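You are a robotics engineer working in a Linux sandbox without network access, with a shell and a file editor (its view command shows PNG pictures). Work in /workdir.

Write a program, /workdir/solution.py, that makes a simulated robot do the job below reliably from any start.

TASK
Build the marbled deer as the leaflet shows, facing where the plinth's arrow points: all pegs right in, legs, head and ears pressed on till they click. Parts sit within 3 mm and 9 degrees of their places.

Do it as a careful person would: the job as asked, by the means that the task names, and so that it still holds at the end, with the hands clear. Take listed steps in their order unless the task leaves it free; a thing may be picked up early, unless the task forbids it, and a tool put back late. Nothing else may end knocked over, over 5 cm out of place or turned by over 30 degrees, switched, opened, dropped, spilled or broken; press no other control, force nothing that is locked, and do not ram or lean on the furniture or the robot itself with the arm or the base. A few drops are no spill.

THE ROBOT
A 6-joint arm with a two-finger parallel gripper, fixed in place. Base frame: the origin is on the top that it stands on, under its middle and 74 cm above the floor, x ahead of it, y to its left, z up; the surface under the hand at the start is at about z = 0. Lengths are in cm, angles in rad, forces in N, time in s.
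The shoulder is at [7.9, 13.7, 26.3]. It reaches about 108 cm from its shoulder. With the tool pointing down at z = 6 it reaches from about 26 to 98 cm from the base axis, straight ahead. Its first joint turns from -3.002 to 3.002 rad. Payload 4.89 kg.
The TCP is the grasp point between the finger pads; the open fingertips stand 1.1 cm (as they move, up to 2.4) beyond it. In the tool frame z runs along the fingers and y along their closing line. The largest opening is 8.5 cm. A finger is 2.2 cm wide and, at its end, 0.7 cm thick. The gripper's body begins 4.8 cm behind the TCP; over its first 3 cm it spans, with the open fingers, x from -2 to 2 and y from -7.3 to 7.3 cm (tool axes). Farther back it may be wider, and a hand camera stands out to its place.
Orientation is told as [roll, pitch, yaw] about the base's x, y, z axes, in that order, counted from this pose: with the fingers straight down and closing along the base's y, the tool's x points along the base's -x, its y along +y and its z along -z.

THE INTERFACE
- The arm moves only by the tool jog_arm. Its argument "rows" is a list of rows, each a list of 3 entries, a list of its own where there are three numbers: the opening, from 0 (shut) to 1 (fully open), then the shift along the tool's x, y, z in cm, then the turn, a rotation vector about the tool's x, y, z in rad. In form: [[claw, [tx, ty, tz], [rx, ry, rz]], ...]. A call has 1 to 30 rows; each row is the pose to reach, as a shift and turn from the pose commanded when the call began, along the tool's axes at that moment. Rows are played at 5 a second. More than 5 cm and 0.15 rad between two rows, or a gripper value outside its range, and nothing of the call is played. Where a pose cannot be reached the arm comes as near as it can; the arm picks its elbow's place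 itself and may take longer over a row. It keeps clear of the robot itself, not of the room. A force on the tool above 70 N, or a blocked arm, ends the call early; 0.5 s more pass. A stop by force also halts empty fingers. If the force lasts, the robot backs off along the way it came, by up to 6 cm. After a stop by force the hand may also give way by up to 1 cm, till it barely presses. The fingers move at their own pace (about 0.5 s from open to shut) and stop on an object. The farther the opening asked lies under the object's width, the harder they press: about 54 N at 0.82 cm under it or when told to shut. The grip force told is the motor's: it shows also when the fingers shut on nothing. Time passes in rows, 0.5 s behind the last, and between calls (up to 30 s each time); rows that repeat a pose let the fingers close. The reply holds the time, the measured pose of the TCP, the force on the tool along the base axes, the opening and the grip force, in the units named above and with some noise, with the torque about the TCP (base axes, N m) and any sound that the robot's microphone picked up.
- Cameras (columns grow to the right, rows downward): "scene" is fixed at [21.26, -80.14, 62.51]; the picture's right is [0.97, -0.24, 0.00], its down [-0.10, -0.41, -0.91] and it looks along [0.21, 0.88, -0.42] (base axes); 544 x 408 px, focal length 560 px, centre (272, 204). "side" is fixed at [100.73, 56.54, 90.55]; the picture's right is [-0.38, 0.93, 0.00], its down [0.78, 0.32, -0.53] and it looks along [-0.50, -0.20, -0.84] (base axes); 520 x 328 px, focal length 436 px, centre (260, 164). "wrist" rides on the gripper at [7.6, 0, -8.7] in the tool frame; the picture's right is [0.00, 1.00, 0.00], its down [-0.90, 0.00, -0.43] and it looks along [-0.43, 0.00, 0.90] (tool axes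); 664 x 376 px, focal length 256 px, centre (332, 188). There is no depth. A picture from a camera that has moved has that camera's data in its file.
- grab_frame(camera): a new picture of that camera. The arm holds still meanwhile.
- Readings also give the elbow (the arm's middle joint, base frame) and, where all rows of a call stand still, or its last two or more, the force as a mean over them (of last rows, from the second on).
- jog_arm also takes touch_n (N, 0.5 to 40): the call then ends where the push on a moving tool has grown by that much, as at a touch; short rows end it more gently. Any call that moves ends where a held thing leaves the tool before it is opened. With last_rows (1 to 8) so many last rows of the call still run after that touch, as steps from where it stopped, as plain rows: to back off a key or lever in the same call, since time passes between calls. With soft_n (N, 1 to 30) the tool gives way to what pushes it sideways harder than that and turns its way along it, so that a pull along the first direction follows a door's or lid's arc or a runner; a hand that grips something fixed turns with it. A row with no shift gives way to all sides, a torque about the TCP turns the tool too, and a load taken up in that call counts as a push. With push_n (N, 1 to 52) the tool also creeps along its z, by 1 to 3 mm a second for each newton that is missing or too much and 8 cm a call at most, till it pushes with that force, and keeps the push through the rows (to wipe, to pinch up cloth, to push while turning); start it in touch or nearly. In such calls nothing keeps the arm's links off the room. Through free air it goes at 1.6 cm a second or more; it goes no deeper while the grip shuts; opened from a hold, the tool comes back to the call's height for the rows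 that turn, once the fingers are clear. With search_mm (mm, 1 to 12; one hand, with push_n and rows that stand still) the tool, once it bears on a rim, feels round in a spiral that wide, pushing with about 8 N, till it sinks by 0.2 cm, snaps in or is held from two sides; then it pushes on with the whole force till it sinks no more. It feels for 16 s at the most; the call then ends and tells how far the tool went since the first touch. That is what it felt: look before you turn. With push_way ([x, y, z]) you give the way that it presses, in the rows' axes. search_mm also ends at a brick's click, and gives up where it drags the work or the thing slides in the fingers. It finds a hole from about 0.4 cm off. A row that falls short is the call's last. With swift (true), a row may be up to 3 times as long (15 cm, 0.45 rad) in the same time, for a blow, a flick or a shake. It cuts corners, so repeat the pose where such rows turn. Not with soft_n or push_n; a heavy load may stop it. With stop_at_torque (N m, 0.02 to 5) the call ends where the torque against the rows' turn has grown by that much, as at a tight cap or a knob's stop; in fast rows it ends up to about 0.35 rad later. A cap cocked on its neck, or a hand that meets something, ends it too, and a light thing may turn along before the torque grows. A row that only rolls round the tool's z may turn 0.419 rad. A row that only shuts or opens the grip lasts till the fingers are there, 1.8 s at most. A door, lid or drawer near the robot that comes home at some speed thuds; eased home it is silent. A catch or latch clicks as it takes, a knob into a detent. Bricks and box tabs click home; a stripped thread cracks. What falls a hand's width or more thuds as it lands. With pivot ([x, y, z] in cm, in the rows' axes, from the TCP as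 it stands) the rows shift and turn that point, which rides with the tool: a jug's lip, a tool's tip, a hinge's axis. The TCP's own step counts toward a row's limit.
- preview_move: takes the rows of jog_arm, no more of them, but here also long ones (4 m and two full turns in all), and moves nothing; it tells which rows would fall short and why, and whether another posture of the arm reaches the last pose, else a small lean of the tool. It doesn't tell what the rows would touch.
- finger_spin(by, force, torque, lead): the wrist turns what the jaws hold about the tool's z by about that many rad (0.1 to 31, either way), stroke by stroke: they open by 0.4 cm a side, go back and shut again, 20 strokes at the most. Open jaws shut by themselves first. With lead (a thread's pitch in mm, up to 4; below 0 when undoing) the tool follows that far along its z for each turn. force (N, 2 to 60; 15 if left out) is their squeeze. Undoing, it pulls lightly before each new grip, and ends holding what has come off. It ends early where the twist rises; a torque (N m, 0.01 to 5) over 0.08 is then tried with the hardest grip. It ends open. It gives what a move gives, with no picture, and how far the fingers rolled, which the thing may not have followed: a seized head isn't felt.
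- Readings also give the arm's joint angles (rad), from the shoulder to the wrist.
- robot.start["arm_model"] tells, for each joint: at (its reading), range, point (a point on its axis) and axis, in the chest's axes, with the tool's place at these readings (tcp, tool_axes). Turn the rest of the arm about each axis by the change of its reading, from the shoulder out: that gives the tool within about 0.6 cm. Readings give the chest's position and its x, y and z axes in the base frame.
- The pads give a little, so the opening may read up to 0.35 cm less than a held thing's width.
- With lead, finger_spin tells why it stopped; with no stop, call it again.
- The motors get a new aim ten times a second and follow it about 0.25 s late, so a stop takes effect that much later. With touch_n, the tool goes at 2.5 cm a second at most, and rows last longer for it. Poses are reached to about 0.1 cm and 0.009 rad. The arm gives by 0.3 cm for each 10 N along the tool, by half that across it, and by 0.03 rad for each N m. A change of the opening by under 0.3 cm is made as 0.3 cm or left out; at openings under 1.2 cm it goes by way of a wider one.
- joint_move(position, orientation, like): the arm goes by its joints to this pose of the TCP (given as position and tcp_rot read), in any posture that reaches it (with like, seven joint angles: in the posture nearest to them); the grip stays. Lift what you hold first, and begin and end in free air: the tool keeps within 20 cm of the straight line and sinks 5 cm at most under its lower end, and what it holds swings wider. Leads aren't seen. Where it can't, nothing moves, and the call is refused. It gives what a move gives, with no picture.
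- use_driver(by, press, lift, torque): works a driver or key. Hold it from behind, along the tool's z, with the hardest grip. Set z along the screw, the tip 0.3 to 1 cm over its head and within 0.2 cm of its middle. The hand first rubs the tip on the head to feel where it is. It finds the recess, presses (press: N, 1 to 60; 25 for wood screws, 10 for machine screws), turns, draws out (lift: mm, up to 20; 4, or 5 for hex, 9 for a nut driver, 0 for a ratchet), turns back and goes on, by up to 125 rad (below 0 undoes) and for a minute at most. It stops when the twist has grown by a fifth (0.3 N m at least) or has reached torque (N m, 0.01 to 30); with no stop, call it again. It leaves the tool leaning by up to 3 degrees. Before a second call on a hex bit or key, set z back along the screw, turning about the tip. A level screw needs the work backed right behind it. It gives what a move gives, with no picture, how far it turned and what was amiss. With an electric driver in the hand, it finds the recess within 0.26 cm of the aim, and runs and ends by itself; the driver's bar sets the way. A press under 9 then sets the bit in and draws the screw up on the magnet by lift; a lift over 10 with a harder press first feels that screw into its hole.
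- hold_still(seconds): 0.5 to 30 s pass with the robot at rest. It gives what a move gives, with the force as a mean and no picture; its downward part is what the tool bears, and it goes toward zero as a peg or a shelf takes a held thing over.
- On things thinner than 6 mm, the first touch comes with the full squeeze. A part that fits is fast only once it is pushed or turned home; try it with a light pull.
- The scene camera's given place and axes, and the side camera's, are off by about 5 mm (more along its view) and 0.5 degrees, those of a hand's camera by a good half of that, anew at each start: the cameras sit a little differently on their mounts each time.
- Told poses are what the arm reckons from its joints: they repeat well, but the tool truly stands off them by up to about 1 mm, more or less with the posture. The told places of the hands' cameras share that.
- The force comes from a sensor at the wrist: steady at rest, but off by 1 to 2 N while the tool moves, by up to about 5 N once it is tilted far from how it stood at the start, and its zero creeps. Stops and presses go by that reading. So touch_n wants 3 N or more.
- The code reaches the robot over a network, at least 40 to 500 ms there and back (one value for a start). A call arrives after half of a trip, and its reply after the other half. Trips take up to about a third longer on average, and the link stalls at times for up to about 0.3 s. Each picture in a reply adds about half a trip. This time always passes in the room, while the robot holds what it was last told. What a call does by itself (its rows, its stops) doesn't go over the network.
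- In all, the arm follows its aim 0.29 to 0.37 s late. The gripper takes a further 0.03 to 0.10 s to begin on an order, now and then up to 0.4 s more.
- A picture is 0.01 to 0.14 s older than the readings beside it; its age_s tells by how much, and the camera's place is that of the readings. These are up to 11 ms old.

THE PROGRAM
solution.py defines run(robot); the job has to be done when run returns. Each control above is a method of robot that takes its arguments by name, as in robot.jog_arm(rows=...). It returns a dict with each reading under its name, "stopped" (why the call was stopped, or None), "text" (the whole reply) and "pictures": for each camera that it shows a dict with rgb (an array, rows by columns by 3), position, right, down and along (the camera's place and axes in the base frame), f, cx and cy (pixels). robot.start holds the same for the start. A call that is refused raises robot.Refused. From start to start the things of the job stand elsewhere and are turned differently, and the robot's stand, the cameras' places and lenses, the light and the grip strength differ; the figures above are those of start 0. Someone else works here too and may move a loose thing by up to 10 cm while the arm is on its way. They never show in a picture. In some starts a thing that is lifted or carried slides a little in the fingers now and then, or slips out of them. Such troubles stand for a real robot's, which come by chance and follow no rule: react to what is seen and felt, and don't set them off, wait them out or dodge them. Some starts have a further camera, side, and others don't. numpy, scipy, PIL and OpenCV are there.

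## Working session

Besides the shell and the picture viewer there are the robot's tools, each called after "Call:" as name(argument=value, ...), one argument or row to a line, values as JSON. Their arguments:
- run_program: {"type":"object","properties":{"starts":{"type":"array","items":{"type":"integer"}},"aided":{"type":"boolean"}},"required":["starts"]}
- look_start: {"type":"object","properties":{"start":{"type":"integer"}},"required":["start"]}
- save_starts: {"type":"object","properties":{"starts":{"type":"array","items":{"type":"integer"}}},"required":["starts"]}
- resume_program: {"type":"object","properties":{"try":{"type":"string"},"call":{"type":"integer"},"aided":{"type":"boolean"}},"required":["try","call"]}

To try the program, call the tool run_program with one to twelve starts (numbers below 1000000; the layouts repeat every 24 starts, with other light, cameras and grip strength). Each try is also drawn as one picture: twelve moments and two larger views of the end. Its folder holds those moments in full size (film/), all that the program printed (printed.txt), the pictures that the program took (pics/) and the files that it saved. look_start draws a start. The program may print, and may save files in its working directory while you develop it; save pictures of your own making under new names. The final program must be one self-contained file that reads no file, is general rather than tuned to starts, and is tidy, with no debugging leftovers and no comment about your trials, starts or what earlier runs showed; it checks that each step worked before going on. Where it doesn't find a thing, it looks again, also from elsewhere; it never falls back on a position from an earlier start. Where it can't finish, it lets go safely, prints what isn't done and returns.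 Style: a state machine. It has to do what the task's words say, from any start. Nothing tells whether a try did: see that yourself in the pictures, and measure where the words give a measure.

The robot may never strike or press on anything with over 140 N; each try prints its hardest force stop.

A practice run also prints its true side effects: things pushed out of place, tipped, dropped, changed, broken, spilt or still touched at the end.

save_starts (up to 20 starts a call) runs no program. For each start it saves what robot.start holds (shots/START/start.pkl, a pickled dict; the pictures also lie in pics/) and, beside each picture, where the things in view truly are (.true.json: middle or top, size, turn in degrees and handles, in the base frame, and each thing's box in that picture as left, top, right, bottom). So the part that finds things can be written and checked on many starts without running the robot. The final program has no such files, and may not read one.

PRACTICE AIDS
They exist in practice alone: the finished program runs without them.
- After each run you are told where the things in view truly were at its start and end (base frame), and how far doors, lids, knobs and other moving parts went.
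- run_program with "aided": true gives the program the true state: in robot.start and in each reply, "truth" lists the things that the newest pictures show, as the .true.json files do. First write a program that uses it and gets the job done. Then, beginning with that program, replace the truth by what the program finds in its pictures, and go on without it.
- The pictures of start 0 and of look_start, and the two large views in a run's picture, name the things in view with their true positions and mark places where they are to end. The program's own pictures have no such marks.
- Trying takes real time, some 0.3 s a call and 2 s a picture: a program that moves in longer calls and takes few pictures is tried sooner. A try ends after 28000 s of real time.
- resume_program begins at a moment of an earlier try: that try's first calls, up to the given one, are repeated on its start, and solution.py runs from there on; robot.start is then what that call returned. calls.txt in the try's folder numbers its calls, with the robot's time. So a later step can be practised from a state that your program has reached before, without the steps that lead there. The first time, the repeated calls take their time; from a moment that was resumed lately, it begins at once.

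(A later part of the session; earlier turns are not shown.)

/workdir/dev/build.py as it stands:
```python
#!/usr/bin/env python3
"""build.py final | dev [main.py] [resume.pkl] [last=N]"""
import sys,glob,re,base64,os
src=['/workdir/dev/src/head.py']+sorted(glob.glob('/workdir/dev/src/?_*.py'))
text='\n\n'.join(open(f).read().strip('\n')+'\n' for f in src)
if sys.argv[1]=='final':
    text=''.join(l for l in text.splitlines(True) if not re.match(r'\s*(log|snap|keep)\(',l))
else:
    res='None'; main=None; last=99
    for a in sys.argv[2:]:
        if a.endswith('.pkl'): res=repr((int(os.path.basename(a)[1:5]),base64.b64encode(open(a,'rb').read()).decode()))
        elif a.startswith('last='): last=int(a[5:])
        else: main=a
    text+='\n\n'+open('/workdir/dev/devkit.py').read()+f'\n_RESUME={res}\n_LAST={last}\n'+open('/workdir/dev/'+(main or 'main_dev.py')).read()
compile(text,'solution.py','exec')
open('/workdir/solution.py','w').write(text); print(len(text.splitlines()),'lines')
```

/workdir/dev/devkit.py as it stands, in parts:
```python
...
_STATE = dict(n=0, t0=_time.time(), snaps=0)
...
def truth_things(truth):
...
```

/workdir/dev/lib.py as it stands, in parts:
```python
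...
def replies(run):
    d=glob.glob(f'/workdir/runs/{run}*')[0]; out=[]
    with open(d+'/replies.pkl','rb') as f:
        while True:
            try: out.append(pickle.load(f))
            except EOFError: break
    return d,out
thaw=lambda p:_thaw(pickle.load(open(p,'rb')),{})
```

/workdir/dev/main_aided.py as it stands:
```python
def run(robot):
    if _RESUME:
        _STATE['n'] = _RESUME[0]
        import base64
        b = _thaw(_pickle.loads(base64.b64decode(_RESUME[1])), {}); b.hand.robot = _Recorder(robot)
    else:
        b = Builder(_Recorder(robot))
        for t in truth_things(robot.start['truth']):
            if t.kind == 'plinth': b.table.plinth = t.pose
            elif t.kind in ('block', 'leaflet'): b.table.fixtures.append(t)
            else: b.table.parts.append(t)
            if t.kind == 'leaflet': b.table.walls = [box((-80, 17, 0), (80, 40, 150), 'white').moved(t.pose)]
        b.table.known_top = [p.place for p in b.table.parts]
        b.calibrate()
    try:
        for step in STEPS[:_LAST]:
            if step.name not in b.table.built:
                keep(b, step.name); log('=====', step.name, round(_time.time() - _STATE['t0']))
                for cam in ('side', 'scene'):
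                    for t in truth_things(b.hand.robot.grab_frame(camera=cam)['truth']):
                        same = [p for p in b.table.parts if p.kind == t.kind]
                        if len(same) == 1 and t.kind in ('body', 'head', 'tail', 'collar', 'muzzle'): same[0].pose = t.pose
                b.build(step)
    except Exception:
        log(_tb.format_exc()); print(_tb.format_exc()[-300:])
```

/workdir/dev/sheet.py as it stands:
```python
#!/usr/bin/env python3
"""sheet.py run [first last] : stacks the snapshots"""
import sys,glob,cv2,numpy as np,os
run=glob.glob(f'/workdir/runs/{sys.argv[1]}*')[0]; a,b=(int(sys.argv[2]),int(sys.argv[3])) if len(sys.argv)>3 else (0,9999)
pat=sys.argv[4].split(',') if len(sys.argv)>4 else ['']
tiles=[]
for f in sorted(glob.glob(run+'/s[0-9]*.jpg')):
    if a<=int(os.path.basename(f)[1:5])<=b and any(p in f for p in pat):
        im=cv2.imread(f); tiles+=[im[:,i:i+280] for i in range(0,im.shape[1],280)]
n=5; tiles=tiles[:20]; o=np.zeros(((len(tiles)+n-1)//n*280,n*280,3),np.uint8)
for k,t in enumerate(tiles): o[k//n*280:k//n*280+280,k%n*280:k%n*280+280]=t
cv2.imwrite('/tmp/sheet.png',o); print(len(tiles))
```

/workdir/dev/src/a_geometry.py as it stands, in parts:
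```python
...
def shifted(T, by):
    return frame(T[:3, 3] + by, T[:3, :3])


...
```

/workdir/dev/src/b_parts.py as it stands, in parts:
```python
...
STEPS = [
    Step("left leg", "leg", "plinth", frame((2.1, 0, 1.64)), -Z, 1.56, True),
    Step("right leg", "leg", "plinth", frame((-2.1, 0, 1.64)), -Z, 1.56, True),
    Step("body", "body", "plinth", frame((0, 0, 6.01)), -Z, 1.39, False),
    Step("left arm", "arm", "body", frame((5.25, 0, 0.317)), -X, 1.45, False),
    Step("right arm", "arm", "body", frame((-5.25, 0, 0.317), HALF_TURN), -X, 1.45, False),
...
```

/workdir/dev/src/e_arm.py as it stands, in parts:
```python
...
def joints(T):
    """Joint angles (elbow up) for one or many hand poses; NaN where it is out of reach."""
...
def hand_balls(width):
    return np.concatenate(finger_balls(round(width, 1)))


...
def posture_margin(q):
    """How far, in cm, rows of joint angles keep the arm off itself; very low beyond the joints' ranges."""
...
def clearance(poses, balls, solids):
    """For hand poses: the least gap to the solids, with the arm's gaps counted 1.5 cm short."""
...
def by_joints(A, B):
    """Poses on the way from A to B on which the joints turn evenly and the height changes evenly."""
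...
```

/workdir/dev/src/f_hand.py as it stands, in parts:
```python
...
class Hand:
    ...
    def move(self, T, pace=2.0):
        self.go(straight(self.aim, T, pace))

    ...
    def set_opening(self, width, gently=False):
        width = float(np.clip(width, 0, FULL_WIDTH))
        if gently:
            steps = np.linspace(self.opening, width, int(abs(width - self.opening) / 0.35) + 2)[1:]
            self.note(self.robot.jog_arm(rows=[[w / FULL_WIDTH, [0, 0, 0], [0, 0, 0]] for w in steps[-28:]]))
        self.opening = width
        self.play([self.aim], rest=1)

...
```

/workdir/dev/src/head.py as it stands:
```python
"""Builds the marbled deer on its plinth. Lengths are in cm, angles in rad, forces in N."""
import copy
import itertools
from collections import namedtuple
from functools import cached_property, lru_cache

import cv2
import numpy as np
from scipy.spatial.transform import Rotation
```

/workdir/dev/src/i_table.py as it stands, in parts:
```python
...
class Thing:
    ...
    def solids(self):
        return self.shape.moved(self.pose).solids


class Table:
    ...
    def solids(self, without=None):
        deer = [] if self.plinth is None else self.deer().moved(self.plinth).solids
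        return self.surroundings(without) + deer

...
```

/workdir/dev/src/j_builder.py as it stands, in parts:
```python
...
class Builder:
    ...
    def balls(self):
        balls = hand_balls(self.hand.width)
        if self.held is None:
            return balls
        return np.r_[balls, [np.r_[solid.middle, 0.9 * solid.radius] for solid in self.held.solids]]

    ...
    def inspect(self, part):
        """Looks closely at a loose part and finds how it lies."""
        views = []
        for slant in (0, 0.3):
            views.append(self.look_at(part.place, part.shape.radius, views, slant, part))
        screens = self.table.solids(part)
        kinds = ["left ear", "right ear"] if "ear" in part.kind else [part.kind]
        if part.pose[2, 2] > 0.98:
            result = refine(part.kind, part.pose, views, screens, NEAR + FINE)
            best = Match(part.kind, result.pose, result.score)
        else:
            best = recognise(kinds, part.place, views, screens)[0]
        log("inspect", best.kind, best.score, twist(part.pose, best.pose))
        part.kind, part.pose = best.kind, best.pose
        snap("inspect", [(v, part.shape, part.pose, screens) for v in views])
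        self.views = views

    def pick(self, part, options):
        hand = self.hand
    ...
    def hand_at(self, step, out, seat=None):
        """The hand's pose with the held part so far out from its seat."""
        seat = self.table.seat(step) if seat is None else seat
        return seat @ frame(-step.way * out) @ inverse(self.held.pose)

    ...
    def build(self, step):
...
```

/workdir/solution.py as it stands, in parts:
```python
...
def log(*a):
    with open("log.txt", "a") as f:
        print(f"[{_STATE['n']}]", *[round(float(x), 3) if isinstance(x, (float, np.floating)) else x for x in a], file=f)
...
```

```bash
cd /workdir/runs/010_start4; cat log.txt | grep -v '^ '; python3 /workdir/dev/sheet.py 010; tail -12 calls.log | cut -c1-200
```

```text
[115] ===== body 163
[121] inspect body 0.062 [ 0.043 -0.047 -0.071  0.    -0.     0.014]
[121] direct 29 [np.float64(0.07335506843845925)]
[123] grasp 1.21 [0.  0.  8.3] [-1. -0. -0.] [ 0.    -0.174 -0.985] [ 0.    -0.985  0.174]
[124] before grip 0.044 0.002 [ 0.015 -0.003  0.004 -0.     0.     0.016]
[129] gripped 0.21 1.21
[129] Traceback (most recent call last):
<run_path>.Trouble: the fingers did not close on the body

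3
[118] t=253.9 jog_arm 17  p=[22.53, 21.79, 11.6] F=[0.0, 0.8, 0.5] M=[-0.1, 0.0, 0.02] w=8.5 g=0.1  
[120] t=257.9 jog_arm 13  p=[20.81, 22.38, 11.6] F=[-0.5, 0.9, 1.4] M=[-0.07, -0.05, 0.01] w=8.5 g=0.1  
[122] t=264.3 jog_arm 22  p=[21.27, 21.75, 12.78] F=[0.3, 0.1, 0.2] M=[-0.03, 0.05, -0.02] w=8.5 g=0.1  
[123] t=267.9 jog_arm 13  p=[21.57, 21.36, 13.42] F=[-0.2, 0.4, 0.3] M=[-0.06, -0.01, 0.0] w=8.5 g=0.0  
[125] t=270.2 jog_arm 1  p=[21.57, 21.36, 13.42] F=[-0.4, 0.4, 1.0] M=[-0.06, -0.04, 0.01] w=2.45 g=0.0  
[126] t=271.4 jog_arm 1  p=[21.47, 21.35, 13.42] F=[-0.4, 0.5, 0.8] M=[-0.06, -0.05, 0.01] w=2.45 g=0.0  
[127] t=275.5 jog_arm 16 {'touch_n': 6} p=[21.13, 20.71, 9.54] F=[0.1, 0.9, 0.7] M=[-0.13, 0.01, 0.02] w=2.45 g=0.1  
[128] t=278.5 jog_arm 7  p=[21.13, 20.71, 9.53] F=[0.34, 0.55, 1.5] M=[-0.02, 0.05, 0.01] w=0.21 g=0.1  
[129] t=279.9 jog_arm 2  p=[21.14, 20.72, 9.53] F=[0.35, 0.51, 1.65] M=[-0.08, 0.06, 0.01] w=0.21 g=0.1  
```

View /tmp/sheet.png

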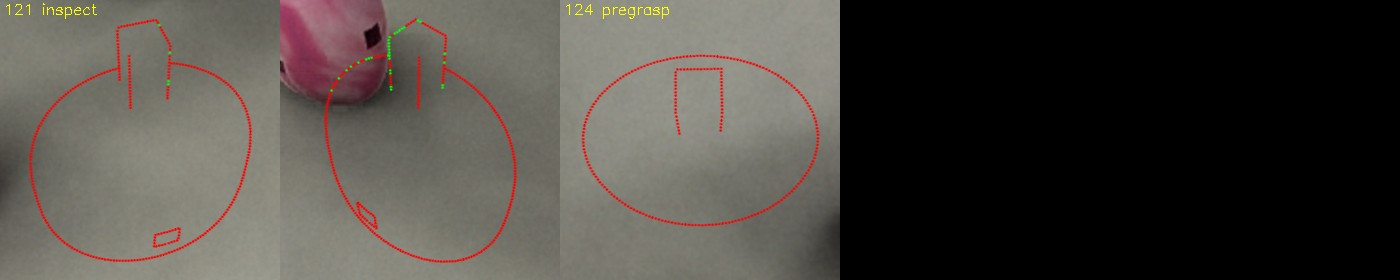

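```bash
cd /workdir/dev; python3 - <<'E'
p='/workdir/dev/main_aided.py'; s=open(p).read()
a=s.index("                for cam in"); b=s.index("                b.build(step)")
s=s[:a]+s[b:]
s='''_inspect = Builder.inspect
def _again(b, part):
    if _inspect(b, part) < 0.4:
        for t in truth_things(b.hand.robot.grab_frame(camera='side')['truth']):
            if t.kind == part.kind and np.linalg.norm(t.place - part.place) < 11: part.pose = t.pose
        _inspect(b, part)
Builder.inspect = _again
'''+s
open(p,'w').write(s)
p='src/j_builder.py'; s=open(p).read()
s=s.replace("        self.views = views\n","        self.views = views\n        return best.score\n")
open(p,'w').write(s)
E
python3 build.py dev main_aided.py /workdir/runs/009_start4/k0115_body.pkl
```

```text
1676 lines
```

Call:
resume_program(
  try="009_start4",
  call=115,
  aided=true,
)

```text
start 4: the program ran to its end; ended at 653 s after 191 calls; force stops 0; side effects: none; picture: runs/011_start4/film.png
truly, at the start (base frame, cm): deer plinth middle [17.6, 55.7, 1.6], turned 114.0 degrees; deer body middle [21.0, 20.6, 4.6], turned -28.0 degrees; bell collar middle [33.9, 44.7, 0.6], turned 147.0 degrees; deer antler middle [13.2, 79.1, 4.3], turned 81.0 degrees; deer arm middle [-12.5, 89.8, 2.7], turned -1.0 degrees; deer antler middle [14.0, 83.6, 4.3], turned -99.0 degrees; deer arm middle [35.9, 62.4, 2.7], turned -39.0 degrees; deer muzzle middle [35.5, 55.7, 1.3], turned 94.0 degrees; deer tail middle [-3.3, 80.4, 1.0], turned -147.0 degrees; deer leg middle [12.9, 39.9, 1.6], turned 90.0 degrees; deer leg middle [20.7, 30.1, 1.6], turned -136.0 degrees; deer head middle [4.4, 40.8, 3.4], turned -94.0 degrees; deer ear middle [2.9, 59.5, 0.5], turned 3.0 degrees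; deer ear middle [11.9, 90.3, 0.5], turned -42.0 degrees; leaflet middle [-12.6, 47.8, 13.3], turned 83.0 degrees; parts block middle [16.8, 80.9, 1.2], turned 81.0 degrees
truly, at the end (base frame, cm): deer plinth middle [17.6, 55.7, 1.6], turned 114.0 degrees; deer body middle [17.7, 55.8, 10.6], turned 114.0 degrees; bell collar middle [18.1, 56.0, 13.2], turned 115.0 degrees; deer antler middle [13.2, 79.1, 4.3], turned 81.0 degrees; deer arm middle [19.5, 51.7, 8.9], turned -66.0 degrees; deer antler middle [14.0, 83.6, 4.3], turned -99.0 degrees; deer arm middle [15.9, 59.9, 8.9], turned 114.0 degrees; deer muzzle middle [35.5, 55.7, 1.3], turned 94.0 degrees; deer tail middle [14.7, 54.5, 8.1], turned 114.0 degrees; deer leg middle [17.2, 57.8, 4.5], turned 112.0 degrees; deer leg middle [18.9, 54.0, 4.5], turned 111.0 degrees; deer head middle [1.7, 53.2, 2.8], turned 143.0 degrees; deer ear middle [2.9, 59.5, 0.5], turned 3.0 degrees; leaflet middle [-12.6, 47.8, 13.3], turned 83.0 degrees; parts block middle [16.8, 80.9, 1.2], turned 81.0 degrees
.py", line 1340, in travel
    self.hand.go(poses)
    ~~~~~~~~~~~~^^^^^^^
  File "solution.py", line 877, in go
    raise Trouble(f"a move was cut short: {stopped}")
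<run_path>.Trouble: a move was cut short: stopped in row 6: the held thing left the tool; the commanded pose is now the measured one
```

```bash
cd /workdir/runs/011_start4; cat log.txt | grep -v '^ ' | cut -c1-170
```

```text
[115] ===== body 0
[119] inspect body 0.062 [ 0.034  0.023 -0.019  0.     0.    -0.041]
[124] inspect body 0.982 [ 0.028  0.046 -0.059 -0.    -0.003 -0.001]
[124] direct 25 [np.float64(0.07361613852657992)]
[125] grasp 1.21 [0.  0.  8.3] [1. 0. 0.] [ 0.    -0.174 -0.985] [ 0.     0.985 -0.174]
[126] before grip 0.987 0.996 [ 0.014 -0.019 -0.001 -0.001  0.001  0.001]
[131] gripped 1.19 1.21
[138] in hand 0.942 [ 0.018  0.002 -0.324  0.002 -0.004  0.011] [0.032 0.027 0.033 0.005 0.005 0.006]
[138] deer 0.983 [-0.042 -0.028 -0.025 -0.002 -0.003  0.006]
[142] in hand 0.948 [ 0.    -0.009 -0.047  0.004 -0.001  0.003] [0.025 0.026 0.028 0.005 0.003 0.005]
[142] deer 0.986 [ 0.008 -0.002 -0.001 -0.001 -0.001 -0.001]
[146] touch False -0.016 [-0.33   0.191  3.88 ]
[147] in hand 0.955 [ 0.002  0.007 -0.003  0.001 -0.001 -0.005] [0.036 0.028 0.039 0.005 0.005 0.008]
[147] seated -0.027
[154] deer 0.968 [ 0.006  0.017 -0.02   0.001 -0.001 -0.002]
[154] CHECK body 0.976 [-0.026  0.007  0.042  0.004  0.001 -0.009] [0.018 0.022 0.025 0.003 0.003 0.005]
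[154] ===== left arm 48
[158] inspect arm 0.955 [-0.049  0.001 -0.063 -0.001  0.001 -0.   ]
[158] direct 50 [np.float64(0.00022540399687306727)]
[159] grasp 2.586 [0.  0.  3.6] [0. 1. 0.] [ 0.  0. -1.] [-1.  0. -0.]
[160] before grip 0.95 0.963 [ 0.037 -0.014  0.018 -0.002 -0.004 -0.   ]
[165] gripped 2.48 2.586
[172] in hand 0.968 [-0.01   0.017 -0.037  0.001 -0.005  0.002] [0.032 0.012 0.04  0.005 0.006 0.005]
[172] deer 0.887 [ 0.028  0.033  0.013  0.003 -0.002 -0.002]
[172] onto 0.836 [ 0.031  0.011 -0.022  0.001 -0.004 -0.008] [0.013 0.013 0.021 0.002 0.002 0.007]
[175] in hand 0.958 [ 0.007  0.002 -0.014  0.     0.001 -0.   ] [0.029 0.01  0.037 0.004 0.005 0.004]
[175] deer 0.93 [-0.003  0.003  0.013  0.001  0.    -0.001]
[175] onto 0.914 [ 0.012  0.015 -0.002  0.002 -0.001 -0.008] [0.01  0.01  0.018 0.001 0.001 0.003]
[179] touch False -0.136 [ 1.333  0.475 -0.174]
[180] in hand 0.325 [-0.007 -0.005  0.006 -0.001 -0.     0.003] [0.068 0.017 0.067 0.027 0.052 0.019]
[180] seated -0.12
[188] deer 0.972 [-0.009 -0.012  0.026 -0.    -0.002  0.008]
[188] CHECK left arm 0.969 [-0.201 -0.043 -0.101  0.014  0.057 -0.032] [0.051 0.035 0.027 0.01  0.013 0.032]
[188] ===== right arm 103
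[194] inspect arm 0.937 [-0.02   0.067 -0.034 -0.    -0.    -0.001]
[194] direct 30 [np.float64(0.8428617435596572)]
[195] grasp 2.586 [0.  0.  3.6] [-0. -1. -0.] [-0.342  0.    -0.94 ] [ 0.94   0.    -0.342]
[196] before grip 0.952 0.995 [ 0.028  0.005 -0.012 -0.001 -0.002  0.002]
[201] gripped 2.48 2.586
[208] in hand 0.948 [-0.057  0.005 -0.037  0.006  0.006 -0.006] [0.04  0.012 0.045 0.006 0.006 0.008]
[208] deer 0.97 [ 0.007 -0.022 -0.031  0.001 -0.    -0.004]
[208] onto 0.863 [-0.026  0.009 -0.006  0.002  0.002 -0.005] [0.065 0.077 0.075 0.022 0.023 0.033]
[211] in hand 0.94 [-0.007 -0.007 -0.005 -0.     0.001 -0.   ] [0.036 0.01  0.041 0.005 0.005 0.007]
[211] deer 0.971 [-0.009  0.009  0.007  0.     0.001 -0.002]
[211] onto 1.0 [-0.016  0.024  0.003  0.003  0.003 -0.002] [0.057 0.073 0.062 0.012 0.02  0.014]
[215] touch True -0.137 [ 0.69   0.082 -0.15 ]
[216] in hand 0.777 [ 0.05   0.001  0.023  0.002 -0.017  0.038] [0.062 0.013 0.065 0.012 0.017 0.027]
[216] seated -0.092
[223] deer 0.957 [-0.013 -0.004  0.013  0.001  0.003 -0.002]
[223] CHECK right arm 0.957 [-0.236 -0.007 -0.119  0.002  0.053 -0.008] [0.034 0.026 0.027 0.007 0.01  0.046]
[223] ===== tail 158
[228] inspect tail 0.985 [-0.039  0.031 -0.039  0.     0.     0.002]
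[228] direct 6 [np.float64(0.9430795281681311)]
[231] grasp 2.208 [0.   0.   0.85] [-1. -0. -0.] [ 0. -0. -1.] [ 0. -1.  0.]
[232] before grip 0.983 0.981 [-0.006  0.005  0.006  0.001 -0.     0.002]
[237] gripped 2.17 2.208
[245] in hand 0.908 [-0.01   0.035 -0.049  0.035  0.    -0.003] [0.042 0.014 0.062 0.019 0.026 0.007]
[245] deer 0.758 [-0.016  0.002 -0.025 -0.001  0.004 -0.004]
[245] onto 0.925 [-0.002  0.033  0.003  0.003  0.     0.006] [0.011 0.012 0.016 0.001 0.001 0.003]
[248] in hand 0.849 [-0.007  0.021 -0.041 -0.     0.002  0.001] [0.04  0.012 0.059 0.018 0.025 0.006]
[248] deer 0.737 [ 0.01   0.003 -0.006  0.    -0.     0.001]
[248] onto 0.872 [-0.     0.03   0.007  0.003 -0.    -0.   ] [0.009 0.009 0.013 0.001 0.001 0.002]
[252] touch False -0.167 [-0.223  0.836 -0.654]
[253] in hand 0.094 [ 0.002  0.024  0.023 -0.024  0.004 -0.016] [0.059 0.023 0.081 0.038 0.056 0.027]
[253] seated -0.089
[260] deer 0.828 [-0.006 -0.008  0.055  0.004 -0.002  0.003]
[260] CHECK tail 0.98 [ 0.028 -0.095 -0.039  0.009 -0.001 -0.001] [0.143 0.108 0.249 0.094 0.095 0.095]
[260] ===== collar 220
[264] inspect collar 0.86 [ 0.045  0.015  0.072  0.002  0.001 -0.005]
[264] direct 30 [np.float64(1.6297649292389478)]
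[265] grasp 4.98 [0.   0.   0.28] [1. 0. 0.] [ 0. -0. -1.] [ 0.  1. -0.]
[266] before grip 0.854 0.89 [ 0.001 -0.026  0.013 -0.     0.002  0.003]
[271] gripped 5.0 4.98
[277] in hand 0.81 [ 0.011  0.026 -0.003 -0.004 -0.003 -0.003] [0.025 0.011 0.037 0.006 0.006 0.005]
[277] deer 0.951 [ 0.025 -0.033 -0.055 -0.001 -0.001  0.001]
[277] onto 0.98 [-0.003  0.016  0.02  -0.003 -0.001  0.003] [0.022 0.016 0.05  0.004 0.005 0.008]
[280] in hand 0.821 [ 0.001  0.005  0.007  0.     0.    -0.   ] [0.022 0.009 0.033 0.005 0.005 0.004]
[280] deer 0.938 [ 0.002 -0.002 -0.009  0.001  0.    -0.   ]
[280] onto 0.982 [-0.012  0.013  0.006 -0.004 -0.001  0.009] [0.02  0.014 0.045 0.004 0.004 0.007]
[285] touch False -0.076 [-0.219  0.229  2.01 ]
[286] in hand 0.827 [ 0.002 -0.007 -0.009  0.001 -0.001 -0.001] [0.03  0.008 0.045 0.009 0.01  0.007]
[286] seated -0.08
[293] deer 0.906 [-0.015  0.012 -0.009 -0.     0.001  0.003]
[293] CHECK collar 0.988 [ 0.018  0.02  -0.047  0.001 -0.006  0.011] [0.017 0.02  0.028 0.008 0.008 0.007]
[293] ===== head 267
[297] inspect head 0.915 [ 0.007 -0.059 -0.038  0.    -0.    -0.007]
[297] direct 14 [np.float64(3.0378765396432147e-05)]
[298] grasp 5.795 [0.  0.  3.4] [-0. -1. -0.] [ 0.  0. -1.] [ 1. -0.  0.]
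[299] before grip 0.922 0.935 [-0.007 -0.038 -0.    -0.004  0.001  0.002]
[304] gripped 5.63 5.795
[306]    ! stopped in row 6: the held thing left the tool; the commanded pose is now the me []
[306] Traceback (most recent call last):
<run_path>.Trouble: a move was cut short: stopped in row 6: the held thing left the tool; the commanded pose is now the measured one
```

```bash
cd /workdir/runs/011_start4; python3 /workdir/dev/sheet.py 011 140 400 check,seat; sed -n '/\[17[5-9]\]/p;/\[21[2-7]\]/p;/\[25[0-4]\]/p;/\[30[0-9]\]/p' calls.log | cut -c1-220
```

```text
20
[176] t=367.0 jog_arm 1  p=[14.85, 62.24, 11.08] F=[-0.2, 0.4, 0.7] M=[-0.07, -0.02, 0.01] w=2.48 g=50.1  
[177] t=368.5 jog_arm 3  p=[14.85, 62.24, 11.08] F=[-0.2, 0.52, 0.19] M=[-0.15, 0.01, 0.02] w=2.48 g=50.3  
[178] t=374.4 jog_arm 25 {'touch_n': 4} p=[15.56, 60.45, 11.09] F=[-1.3, 1.5, 0.1] M=[-0.08, -0.1, 0.01] w=2.48 g=50.6  
[179] t=376.0 jog_arm 3  p=[15.56, 60.45, 11.09] F=[-1.16, 1.56, 0.02] M=[-0.08, -0.12, 0.01] w=2.48 g=50.2  
[212] t=447.8 jog_arm 1  p=[20.55, 48.88, 11.09] F=[-0.1, 1.4, -0.4] M=[-0.16, -0.01, 0.07] w=2.48 g=50.1  
[213] t=449.3 jog_arm 3  p=[20.54, 48.88, 11.09] F=[-0.13, 1.45, -0.48] M=[-0.17, 0.0, 0.08] w=2.48 g=50.6  
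[214] t=455.8 jog_arm 25 {'touch_n': 4} p=[19.88, 50.63, 11.07] F=[0.7, 0.5, -0.5] M=[-0.1, 0.02, 0.06] w=2.48 g=50.1 stopped in row 25: the force on the tool changed by as much  
[215] t=457.4 jog_arm 3  p=[19.88, 50.62, 11.07] F=[0.22, 0.85, -0.63] M=[-0.08, 0.0, 0.06] w=2.48 g=50.1  
[217] t=460.5 jog_arm 6  p=[19.88, 50.62, 11.06] F=[0.06, 0.99, -0.5] M=[-0.09, -0.01, 0.05] w=3.39 g=0.0  
[250] t=538.7 jog_arm 3  p=[11.84, 53.25, 10.08] F=[-1.13, 0.18, 0.27] M=[-0.03, -0.16, 0.03] w=2.17 g=50.1  
[251] t=544.7 jog_arm 25 {'touch_n': 4} p=[13.64, 54.05, 10.06] F=[-1.8, -0.4, -0.1] M=[-0.03, 0.06, 0.02] w=2.17 g=50.6  
[252] t=546.2 jog_arm 3  p=[13.65, 54.04, 10.06] F=[-1.81, -0.36, -0.38] M=[-0.01, 0.01, 0.03] w=2.17 g=50.2  
[254] t=549.4 jog_arm 6  p=[13.67, 54.03, 10.04] F=[-0.17, 0.48, 0.23] M=[-0.11, -0.02, 0.02] w=3.04 g=0.1  
[300] t=639.7 jog_arm 1  p=[4.41, 40.72, 8.13] F=[0.0, 0.7, 0.5] M=[-0.11, 0.0, 0.03] w=7.03 g=0.1  
[301] t=640.9 jog_arm 1  p=[4.33, 40.81, 8.11] F=[0.6, -0.2, 0.6] M=[0.02, 0.08, 0.04] w=7.03 g=0.0  
[302] t=645.0 jog_arm 16 {'touch_n': 6} p=[4.32, 40.86, 4.13] F=[0.2, 1.2, -0.4] M=[-0.19, 0.01, 0.05] w=7.03 g=0.0  
[303] t=647.6 jog_arm 7  p=[4.32, 40.86, 4.14] F=[0.08, 0.74, 0.19] M=[-0.18, 0.0, 0.04] w=5.63 g=49.7  
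[304] t=649.0 jog_arm 2  p=[4.32, 40.86, 4.14] F=[0.05, 0.69, 0.31] M=[-0.13, 0.02, 0.04] w=5.63 g=49.4  
[305] t=651.3 jog_arm 7  p=[4.33, 40.82, 7.13] F=[-0.3, 0.7, -0.9] M=[-0.11, -0.05, 0.02] w=5.63 g=49.4  
[306] t=653.2 jog_arm 23  p=[4.68, 41.45, 12.68] F=[0.0, 0.3, 0.1] M=[-0.06, -0.02, 0.03] w=4.76 g=0.0 stopped in row 6: the held thing left the tool; the commande 
```

View /tmp/sheet.png

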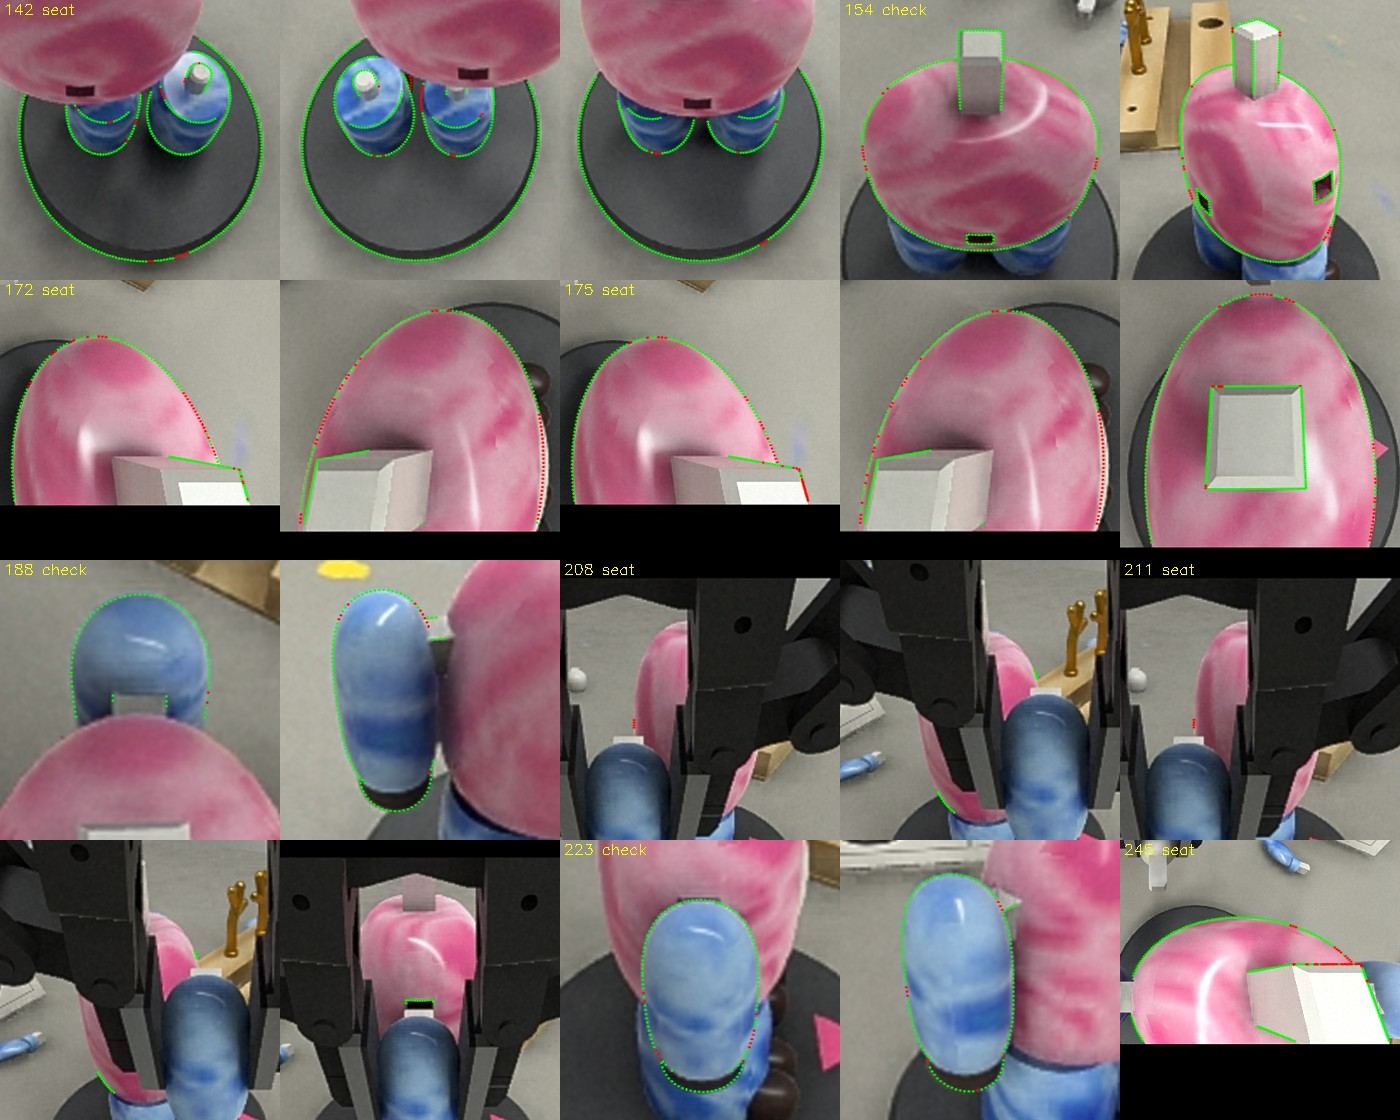

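```bash
cd /workdir/dev
python3 build.py dev main_aided.py
```

```text
1676 lines
```

Call:
run_program(
  starts=[14,1],
  aided=true,
)

```text
start 14: the program ran to its end; ended at 223 s after 105 calls; force stops 0; side effects: df trunk is still touched; picture: runs/012_start14/film.png
truly, at the start (base frame, cm): deer plinth middle [57.0, -18.5, 1.6], turned -39.0 degrees; deer body middle [28.4, -10.7, 4.6], turned 120.0 degrees; bell collar middle [42.7, -38.8, 0.6], turned -74.0 degrees; deer antler middle [78.7, -8.8, 4.3], turned -4.0 degrees; deer arm middle [80.0, -3.3, 2.7], turned -17.0 degrees; deer antler middle [83.2, -9.1, 4.3], turned 176.0 degrees; deer arm middle [87.1, -31.2, 2.7], turned 83.0 degrees; deer muzzle middle [72.6, -38.9, 1.3], turned 164.0 degrees; deer tail middle [55.8, -33.1, 1.0], turned -6.0 degrees; deer leg middle [42.1, -29.5, 1.6], turned 169.0 degrees; deer leg middle [41.9, -21.9, 2.9], turned 16.0 degrees; deer head middle [40.1, -10.9, 3.4], turned -85.0 degrees; deer ear middle [70.9, -8.2, 3.0], turned -4.0 degrees; deer ear middle [88.0, 0.1, 0.5], turned -23.0 degrees; parts block middle [80.7, -12.2, 1.2], turned -4.0 degrees; leaflet middle [61.8, 11.5, 13.3], turned 0.0 degrees
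truly, at the end (base frame, cm): deer plinth middle [57.0, -18.5, 1.6], turned -39.0 degrees; deer body middle [28.4, -10.7, 7.6], turned 120.0 degrees; bell collar middle [42.7, -38.8, 0.6], turned -74.0 degrees; deer antler middle [78.7, -8.8, 4.3], turned -4.0 degrees; deer arm middle [80.0, -3.3, 2.7], turned -17.0 degrees; deer antler middle [83.2, -9.1, 4.3], turned 176.0 degrees; deer arm middle [87.1, -31.2, 2.7], turned 83.0 degrees; deer muzzle middle [72.6, -38.9, 1.3], turned 164.0 degrees; deer tail middle [55.8, -33.1, 1.0], turned -6.0 degrees; deer leg middle [55.0, -17.6, 4.5], turned -36.0 degrees; deer leg middle [58.3, -20.2, 4.5], turned -38.0 degrees; deer head middle [40.1, -10.9, 3.4], turned -85.0 degrees; deer ear middle [70.9, -8.2, 3.0], turned -4.0 degrees; deer ear middle [88.0, 0.1, 0.5], turned -23.0 degrees; leaflet middle [61.8, 11.5, 13.3], turned 0.0 degrees
~~~~~^^^^^^
  File "solution.py", line 1567, in build
    self.insert(step, self.aim(step))
                      ~~~~~~~~^^^^^^
  File "solution.py", line 1484, in aim
    raise Trouble(f"there is no way to the place of the {step.name}")
<run_path>.Trouble: there is no way to the place of the body

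start 1: the program ran to its end; ended at 439 s after 242 calls; force stops 0; side effects: none; picture: runs/012_start1/film.png
truly, at the start (base frame, cm): deer plinth middle [22.4, 62.4, 1.6], turned 90.0 degrees; deer body middle [19.4, 49.3, 4.6], turned 74.0 degrees; bell collar middle [28.0, 28.4, 0.6], turned -9.0 degrees; deer antler middle [15.9, 82.3, 4.3], turned 91.0 degrees; deer arm middle [41.5, 74.5, 2.7], turned -78.0 degrees; deer antler middle [15.8, 86.8, 4.3], turned -89.0 degrees; deer arm middle [33.0, 85.3, 2.7], turned -46.0 degrees; deer muzzle middle [40.7, 65.5, 1.3], turned -9.0 degrees; deer tail middle [8.7, 51.1, 1.0], turned -121.0 degrees; deer leg middle [34.6, 54.7, 1.6], turned -30.0 degrees; deer leg middle [34.2, 44.4, 1.6], turned -94.0 degrees; deer head middle [16.7, 29.3, 3.4], turned -168.0 degrees; deer ear middle [11.8, 67.3, 0.5], turned -86.0 degrees; deer ear middle [-4.8, 95.1, 0.5], turned 20.0 degrees
truly, at the end (base frame, cm): deer plinth middle [22.4, 62.4, 1.6], turned 90.0 degrees; deer body middle [22.5, 62.5, 10.6], turned 90.0 degrees; bell collar middle [23.7, 22.3, 0.6], turned -6.0 degrees; deer antler middle [15.9, 82.3, 4.3], turned 91.0 degrees; deer arm middle [22.5, 66.9, 8.9], turned 90.0 degrees; deer antler middle [15.8, 86.8, 4.3], turned -89.0 degrees; deer arm middle [22.5, 58.0, 8.9], turned -90.0 degrees; deer muzzle middle [40.7, 65.5, 1.3], turned -9.0 degrees; deer tail middle [19.2, 62.4, 8.1], turned 90.0 degrees; deer leg middle [22.9, 64.5, 4.5], turned 88.0 degrees; deer leg middle [22.9, 60.3, 4.5], turned 91.0 degrees; deer head middle [16.7, 29.3, 3.4], turned -168.0 degrees; deer ear middle [11.8, 67.3, 0.5], turned -86.0 degrees; deer ear middle [-4.8, 95.1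, 0.5], turned 20.0 degrees
b.build(step)
    ~~~~~~~^^^^^^
  File "solution.py", line 1566, in build
    self.pick(part, options)
    ~~~~~~~~~^^^^^^^^^^^^^^^
  File "solution.py", line 1431, in pick
    raise Trouble(f"the fingers did not close on the {part.kind}")
<run_path>.Trouble: the fingers did not close on the collar
```

```bash
cd /workdir/runs; for r in 012* 013*; do echo $r; grep -E '====|CHECK|!|touch|push|Trouble|Error|stopover|inspect' $r/log.txt | cut -c1-130; done
```

```text
012_start1
[14] ===== left leg 12
[18] inspect leg 0.945 [-2.876 -0.26   3.253  1.255  1.147  1.16 ]
[39] touch True 0.152 [-0.19  -0.431  1.029]
[41] touch True 0.154 [-0.54  -0.432  1.239]
[43] touch True 0.154 [-0.63  -0.402  1.259]
[44]    !  ['heard: snap']
[44] push 20 -0.009 [-5.901  1.23  22.689]
[52] CHECK left leg 0.948 [ 0.002  0.013 -0.018 -0.004  0.002 -0.041] [0.019 0.033 0.019 0.006 0.004 0.024]
[52] ===== right leg 64
[56] inspect leg 0.899 [-2.929 -0.297  3.355  1.27   1.144  1.169]
[77] touch True 1.364 [-0.079  0.619  1.17 ]
[79] touch True 1.377 [-0.04  -0.081  1.   ]
[81] touch True 0.098 [-0.72   0.001  1.3  ]
[82]    !  ['heard: snap']
[82] push 20 -0.057 [-5.035  3.644 22.572]
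[91] CHECK right leg 0.962 [ 0.004  0.01  -0.021  0.002  0.002  0.02 ] [0.021 0.024 0.022 0.005 0.004 0.012]
[91] ===== body 122
[95] inspect body 0.909 [ 0.14   0.076 -0.035  0.001 -0.003  0.001]
[116] touch True 1.16 [-0.763 -0.213 -0.819]
[118] touch True -0.01 [-0.499 -0.444  1.109]
[126] CHECK body 0.966 [ 0.009  0.018  0.044  0.005  0.    -0.014] [0.022 0.019 0.026 0.003 0.004 0.005]
[126] ===== left arm 168
[130] inspect arm 0.96 [ 0.008  0.11  -0.031 -0.001  0.002 -0.013]
[152] touch False -0.1 [ 2.557 -0.498  0.611]
[160] CHECK left arm 0.914 [-0.182 -0.099 -0.179  0.005  0.04  -0.01 ] [0.034 0.032 0.032 0.008 0.009 0.031]
[160] ===== right arm 216
[164] inspect arm 0.928 [ 0.052  0.128 -0.063  0.002  0.002 -0.001]
[187] touch True -0.089 [ 1.     0.92  -0.142]
[196] CHECK right arm 0.931 [-0.205 -0.003 -0.096 -0.014  0.055  0.023] [0.049 0.032 0.028 0.01  0.013 0.03 ]
[196] ===== tail 263
[200] inspect tail 0.963 [-0.156  0.052 -0.009 -0.001  0.    -0.008]
[223] touch True -0.101 [-0.081  0.813  0.506]
[231] CHECK tail 0.992 [ 0.002 -0.09  -0.072  0.023  0.003  0.007] [0.115 0.095 0.142 0.094 0.095 0.095]
[231] ===== collar 310
[235] inspect collar 0.81 [ 0.043  0.052  0.072  0.002  0.001 -0.007]
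    raise Trouble(f"the fingers did not close on the {part.kind}")
<run_path>.Trouble: the fingers did not close on the collar
012_start14
[14] ===== left leg 13
[18] inspect leg 0.848 [-0.007 -0.022 -0.135 -0.003  0.001 -0.017]
[37] touch True 0.097 [-0.074  0.281  0.602]
[38] push 20 0.067 [-6.46  -0.988 20.517]
[39] push 30 0.027 [-9.406 -1.363 28.516]
[40]    !  ['heard: snap']
[40] push 37 -0.093 [-11.633  -1.688  37.816]
[48] CHECK left leg 0.896 [-0.03   0.021 -0.015  0.004 -0.     0.003] [0.02  0.026 0.028 0.005 0.005 0.013]
[48] ===== right leg 71
[52] inspect leg 0.623 [-2.716 -0.418  3.422  1.215  1.265  1.217]
[75] touch True 1.541 [ 0.205 -0.719 -0.204]
[77] touch True 0.273 [-0.129 -0.783  0.156]
[79] touch True 0.273 [-0.217 -0.945  0.396]
[80] push 20 0.248 [-3.202 -0.987 16.699]
[81] push 30 0.233 [-4.093 -1.518 29.098]
[82]    !  ['heard: snap']
[82] push 37 -0.035 [-6.083 -1.62  36.6  ]
[91] CHECK right leg 0.932 [-0.025  0.029 -0.005  0.003  0.008  0.054] [0.022 0.026 0.022 0.006 0.005 0.016]
[91] ===== body 141
[95] inspect body 0.944 [-0.022  0.068 -0.081  0.001  0.001  0.003]
    raise Trouble(f"there is no way to the place of the {step.name}")
<run_path>.Trouble: there is no way to the place of the body
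013*grep: 013*/log.txt: No such file or directory
```

```bash
cd /workdir/dev; cat >> lib.py <<'E'
class Replay:
    """Plays back a run's replies from call n on."""
    class Refused(Exception): pass
    def __init__(s,run,n=0):
        s.d,R=replies(run); s.R={r[0]:r for r in R}; s.n=n; _STATE['n']=n
        s.start=s.full(min(s.R)) if min(s.R)==0 else None
    def full(s,n):
        r=dict(s.R[n][3]); k=n-min(s.R)
        r['pictures']={c:dict(p,rgb=cv2.imread(f'{s.d}/pics/{k:03d}_{c}.png')[:,:,::-1].copy()) for c,p in r['pictures'].items()}
        return r
    def __getattr__(s,name):
        def call(**kw):
            s.n+=1; _STATE['n']=s.n
            if s.n not in s.R or s.R[s.n][1]!=name: raise EOFError(f'replay diverges at {s.n}: {name}')
            return s.full(s.n)
        return call
def resumed(run,label):
    d=glob.glob(f'/workdir/runs/{run}*')[0]; f=sorted(glob.glob(f'{d}/k*{label}*.pkl'))[0]
    b=thaw(f); b.hand.robot=Replay(run,int(os.path.basename(f)[1:5])); return b
os.makedirs('/tmp/rp',exist_ok=True); os.chdir('/tmp/rp')
E
cat > t.py <<'E'
from lib import *
b=resumed('012_start14','body'); st=STEPS[2]
try: b.build(st)
except Exception as e: print(e)
A=b.hand.aim; B=b.hand_at(st,st.depth+2); S=b.table.solids()
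print(joints(A),joints(B),clearance([A,B],b.balls(),S),clearance([A,B],hand_balls(1.2),S),posture_margin(joints(np.array([A,B]))))
for h in (5,10,15,20,30):
    P=by_joints(shifted(A,Z*h),shifted(B,Z*(h-5)))
    print(h,P and clearance(P,b.balls(),S).round(1))
E
python3 t.py; python3 - <<'E'
p='/workdir/dev/main_aided.py'; s=open(p).read()
s=s.replace("                b.build(step)","""                try: b.build(step)
                except Trouble as e:
                    log('trouble', e); b.hand.set_opening(8.5); b.hand.move(shifted(b.hand.aim, Z * 6)); b.build(step)""")
open(p,'w').write(s)
E
python3 build.py dev main_aided.py /workdir/runs/012_start1/k0231_collar.pkl
```

```text
'NoneType' object is not subscriptable
1678 lines[ WARN:0@0.278] global loadsave.cpp:275 findDecoder imread_('/workdir/runs/012_start14/pics/093_wrist.png'): can't open/read file: check file path/integrity
Traceback (most recent call last):
  File "/workdir/dev/t.py", line 5, in <module>
    A=b.hand.aim; B=b.hand_at(st,st.depth+2); S=b.table.solids()
                    ~~~~~~~~~^^^^^^^^^^^^^^^
  File "/workdir/dev/src/j_builder.py", line 154, in hand_at
    return seat @ frame(-step.way * out) @ inverse(self.held.pose)
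                                                   ^^^^^^^^^^^^^^
AttributeError: 'NoneType' object has no attribute 'pose'
```

Call:
resume_program(
  try="012_start1",
  call=231,
  aided=true,
)

```text
start 1: the program ran to its end; ended at 610 s after 102 calls; force stops 0; side effects: df leaflet is still touched; picture: runs/013_start1/film.png
truly, at the start (base frame, cm): deer plinth middle [22.4, 62.4, 1.6], turned 90.0 degrees; deer body middle [19.4, 49.3, 4.6], turned 74.0 degrees; bell collar middle [28.0, 28.4, 0.6], turned -9.0 degrees; deer antler middle [15.9, 82.3, 4.3], turned 91.0 degrees; deer arm middle [41.5, 74.5, 2.7], turned -78.0 degrees; deer antler middle [15.8, 86.8, 4.3], turned -89.0 degrees; deer arm middle [33.0, 85.3, 2.7], turned -46.0 degrees; deer muzzle middle [40.7, 65.5, 1.3], turned -9.0 degrees; deer tail middle [8.7, 51.1, 1.0], turned -121.0 degrees; deer leg middle [34.6, 54.7, 1.6], turned -30.0 degrees; deer leg middle [34.2, 44.4, 1.6], turned -94.0 degrees; deer head middle [16.7, 29.3, 3.4], turned -168.0 degrees; deer ear middle [11.8, 67.3, 0.5], turned -86.0 degrees; deer ear middle [-4.8, 95.1, 0.5], turned 20.0 degrees
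truly, at the end (base frame, cm): deer plinth middle [22.4, 62.4, 1.6], turned 90.0 degrees; deer body middle [22.5, 62.4, 10.6], turned 90.0 degrees; bell collar middle [23.0, 62.5, 13.2], turned 90.0 degrees; deer antler middle [15.9, 82.3, 4.3], turned 91.0 degrees; deer arm middle [22.5, 66.9, 8.9], turned 90.0 degrees; deer antler middle [15.8, 86.8, 4.3], turned -89.0 degrees; deer arm middle [22.5, 58.0, 8.9], turned -91.0 degrees; deer muzzle middle [40.7, 65.5, 1.3], turned -9.0 degrees; deer tail middle [19.2, 62.4, 8.1], turned 90.0 degrees; deer leg middle [22.9, 64.5, 4.5], turned 88.0 degrees; deer leg middle [22.9, 60.3, 4.5], turned 91.0 degrees; deer head middle [22.4, 62.5, 16.9], turned 90.0 degrees; deer ear middle [11.8, 67.3, 0.5], turned -86.0 degrees; deer ear middle [-4.8, 95.1, 0.5], turned 20.0 degrees; parts block middle [19.1, 84.6, 1.2], turned 91.0 degrees; leaflet middle [-14.4, 61.9, 13.8], turned 93.0 degrees
recent call last):
  File "solution.py", line 1674, in run
    try: b.build(step)
         ~~~~~~~^^^^^^
  File "solution.py", line 1560, in build
    log("stopover", cost, pose[:3, 3], pose[2, :3], len(firsts))
                          ~~~~^^^^^^^
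TypeError: 'NoneType' object is not subscriptable
```

```bash
cd /workdir/runs/013_start1; cat log.txt | grep -v '^ ' | cut -c1-150
```

```text
[231] ===== collar 260
[235] inspect collar 0.82 [ 0.062  0.074  0.042  0.003  0.    -0.007]
[235] direct 27 [np.float64(1.7563646542705729)]
[236] grasp 4.98 [0.   0.   0.28] [-1. -0. -0.] [ 0. -0. -1.] [ 0. -1.  0.]
[237] before grip 0.548 0.0 [-0.002 -0.003 -0.     0.     0.    -0.   ]
[242] gripped 3.97 4.98
[242] trouble the fingers did not close on the collar
[248] inspect collar 0.0 [-0.011  0.046 -0.088 -0.003 -0.     0.005]
[253] inspect collar 0.863 [ 0.08   0.031  0.048 -0.002 -0.002 -0.015]
[253] direct 19 [np.float64(1.739974986121009)]
[255] grasp 4.98 [0.   0.   0.28] [-1. -0. -0.] [ 0. -0. -1.] [ 0. -1.  0.]
[256] before grip 0.857 0.823 [ 0.017 -0.     0.006  0.005  0.     0.003]
[261] gripped 4.99 4.98
[268] in hand 0.777 [-0.008 -0.016 -0.017  0.004  0.001 -0.   ] [0.025 0.011 0.038 0.006 0.007 0.004]
[268] deer 0.87 [-0.003  0.064  0.01   0.004  0.001 -0.008]
[268] onto 0.801 [ 0.01   0.02  -0.007 -0.001 -0.001 -0.   ] [0.022 0.016 0.049 0.004 0.004 0.01 ]
[271] in hand 0.781 [-0.002  0.002 -0.003  0.001 -0.     0.   ] [0.022 0.009 0.034 0.005 0.005 0.003]
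[271] deer 0.863 [ 0.003 -0.015  0.038  0.003  0.001  0.002]
[271] onto 0.814 [-0.005  0.023 -0.057 -0.007 -0.001 -0.009] [0.02  0.013 0.045 0.004 0.004 0.008]
[276] touch False -0.121 [0.408 0.191 1.129]
[277] in hand 0.73 [ 0.002  0.011 -0.016  0.003  0.002 -0.001] [0.029 0.009 0.046 0.009 0.009 0.005]
[277] seated -0.118
[284] deer 0.855 [ 0.002 -0.01  -0.01  -0.004 -0.001  0.   ]
[284] CHECK collar 0.964 [ 0.034  0.014 -0.114  0.     0.003 -0.01 ] [0.021 0.016 0.028 0.008 0.007 0.006]
[284] ===== head 326
[288] inspect head 0.933 [-0.092 -0.063 -0.057 -0.    -0.002 -0.005]
[288] direct 15 [np.float64(9.642342968976105e-05)]
[291] grasp 5.795 [0.  0.  3.4] [-0. -1. -0.] [ 0.  0. -1.] [ 1. -0.  0.]
[292] before grip 0.942 0.959 [-0.031 -0.001  0.008 -0.002  0.004 -0.002]
[297] gripped 5.63 5.795
[304] in hand 0.923 [ 0.01  -0.022 -0.008  0.002  0.002  0.006] [0.014 0.011 0.018 0.002 0.002 0.002]
[304] deer 0.961 [-0.096 -0.029 -0.154 -0.003  0.005 -0.01 ]
[304] onto 0.953 [-0.012 -0.003  0.008 -0.007  0.001  0.005] [0.035 0.039 0.068 0.018 0.011 0.026]
[307] in hand 0.917 [ 0.003 -0.014  0.004 -0.001  0.    -0.   ] [0.012 0.009 0.015 0.002 0.002 0.002]
[307] deer 0.966 [ 0.005 -0.011 -0.013 -0.     0.    -0.   ]
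[307] onto 0.963 [-0.012 -0.009  0.016 -0.008  0.     0.011] [0.032 0.039 0.067 0.016 0.01  0.025]
[311] touch True 1.446 [-0.131 -0.635  1.768]
[313] touch True 1.406 [-0.036 -0.447  2.519]
[315] touch True 1.336 [-1.244 -0.539  3.881]
[316] push 20 0.697 [-6.559  0.8   21.623]
[317]    !  ['heard: snap']
[317] push 30 0.207 [-10.816   1.279  31.299]
[318] in hand 0.907 [-0.031 -0.007  0.011 -0.001  0.013  0.   ] [0.013 0.007 0.02  0.003 0.003 0.003]
[318] seated 0.221
[325] deer 0.917 [ 0.019 -0.037 -0.022  0.001 -0.001  0.006]
[325] CHECK head 0.886 [-0.005  0.053  0.233 -0.009 -0.003  0.003] [0.018 0.021 0.017 0.002 0.003 0.002]
[325] ===== left ear 409
[329] inspect right ear 0.968 [ 1.914  0.046 -0.075 -0.086 -0.005  0.19 ]
[332]    !  ['the forearm leant on something, up to 14 N']
[333] inspect left ear 0.922 [ 0.11   0.061 -0.059 -0.091  0.005 -0.207]
[333] direct 0 []
[333] Traceback (most recent call last):
TypeError: 'NoneType' object is not subscriptable
```

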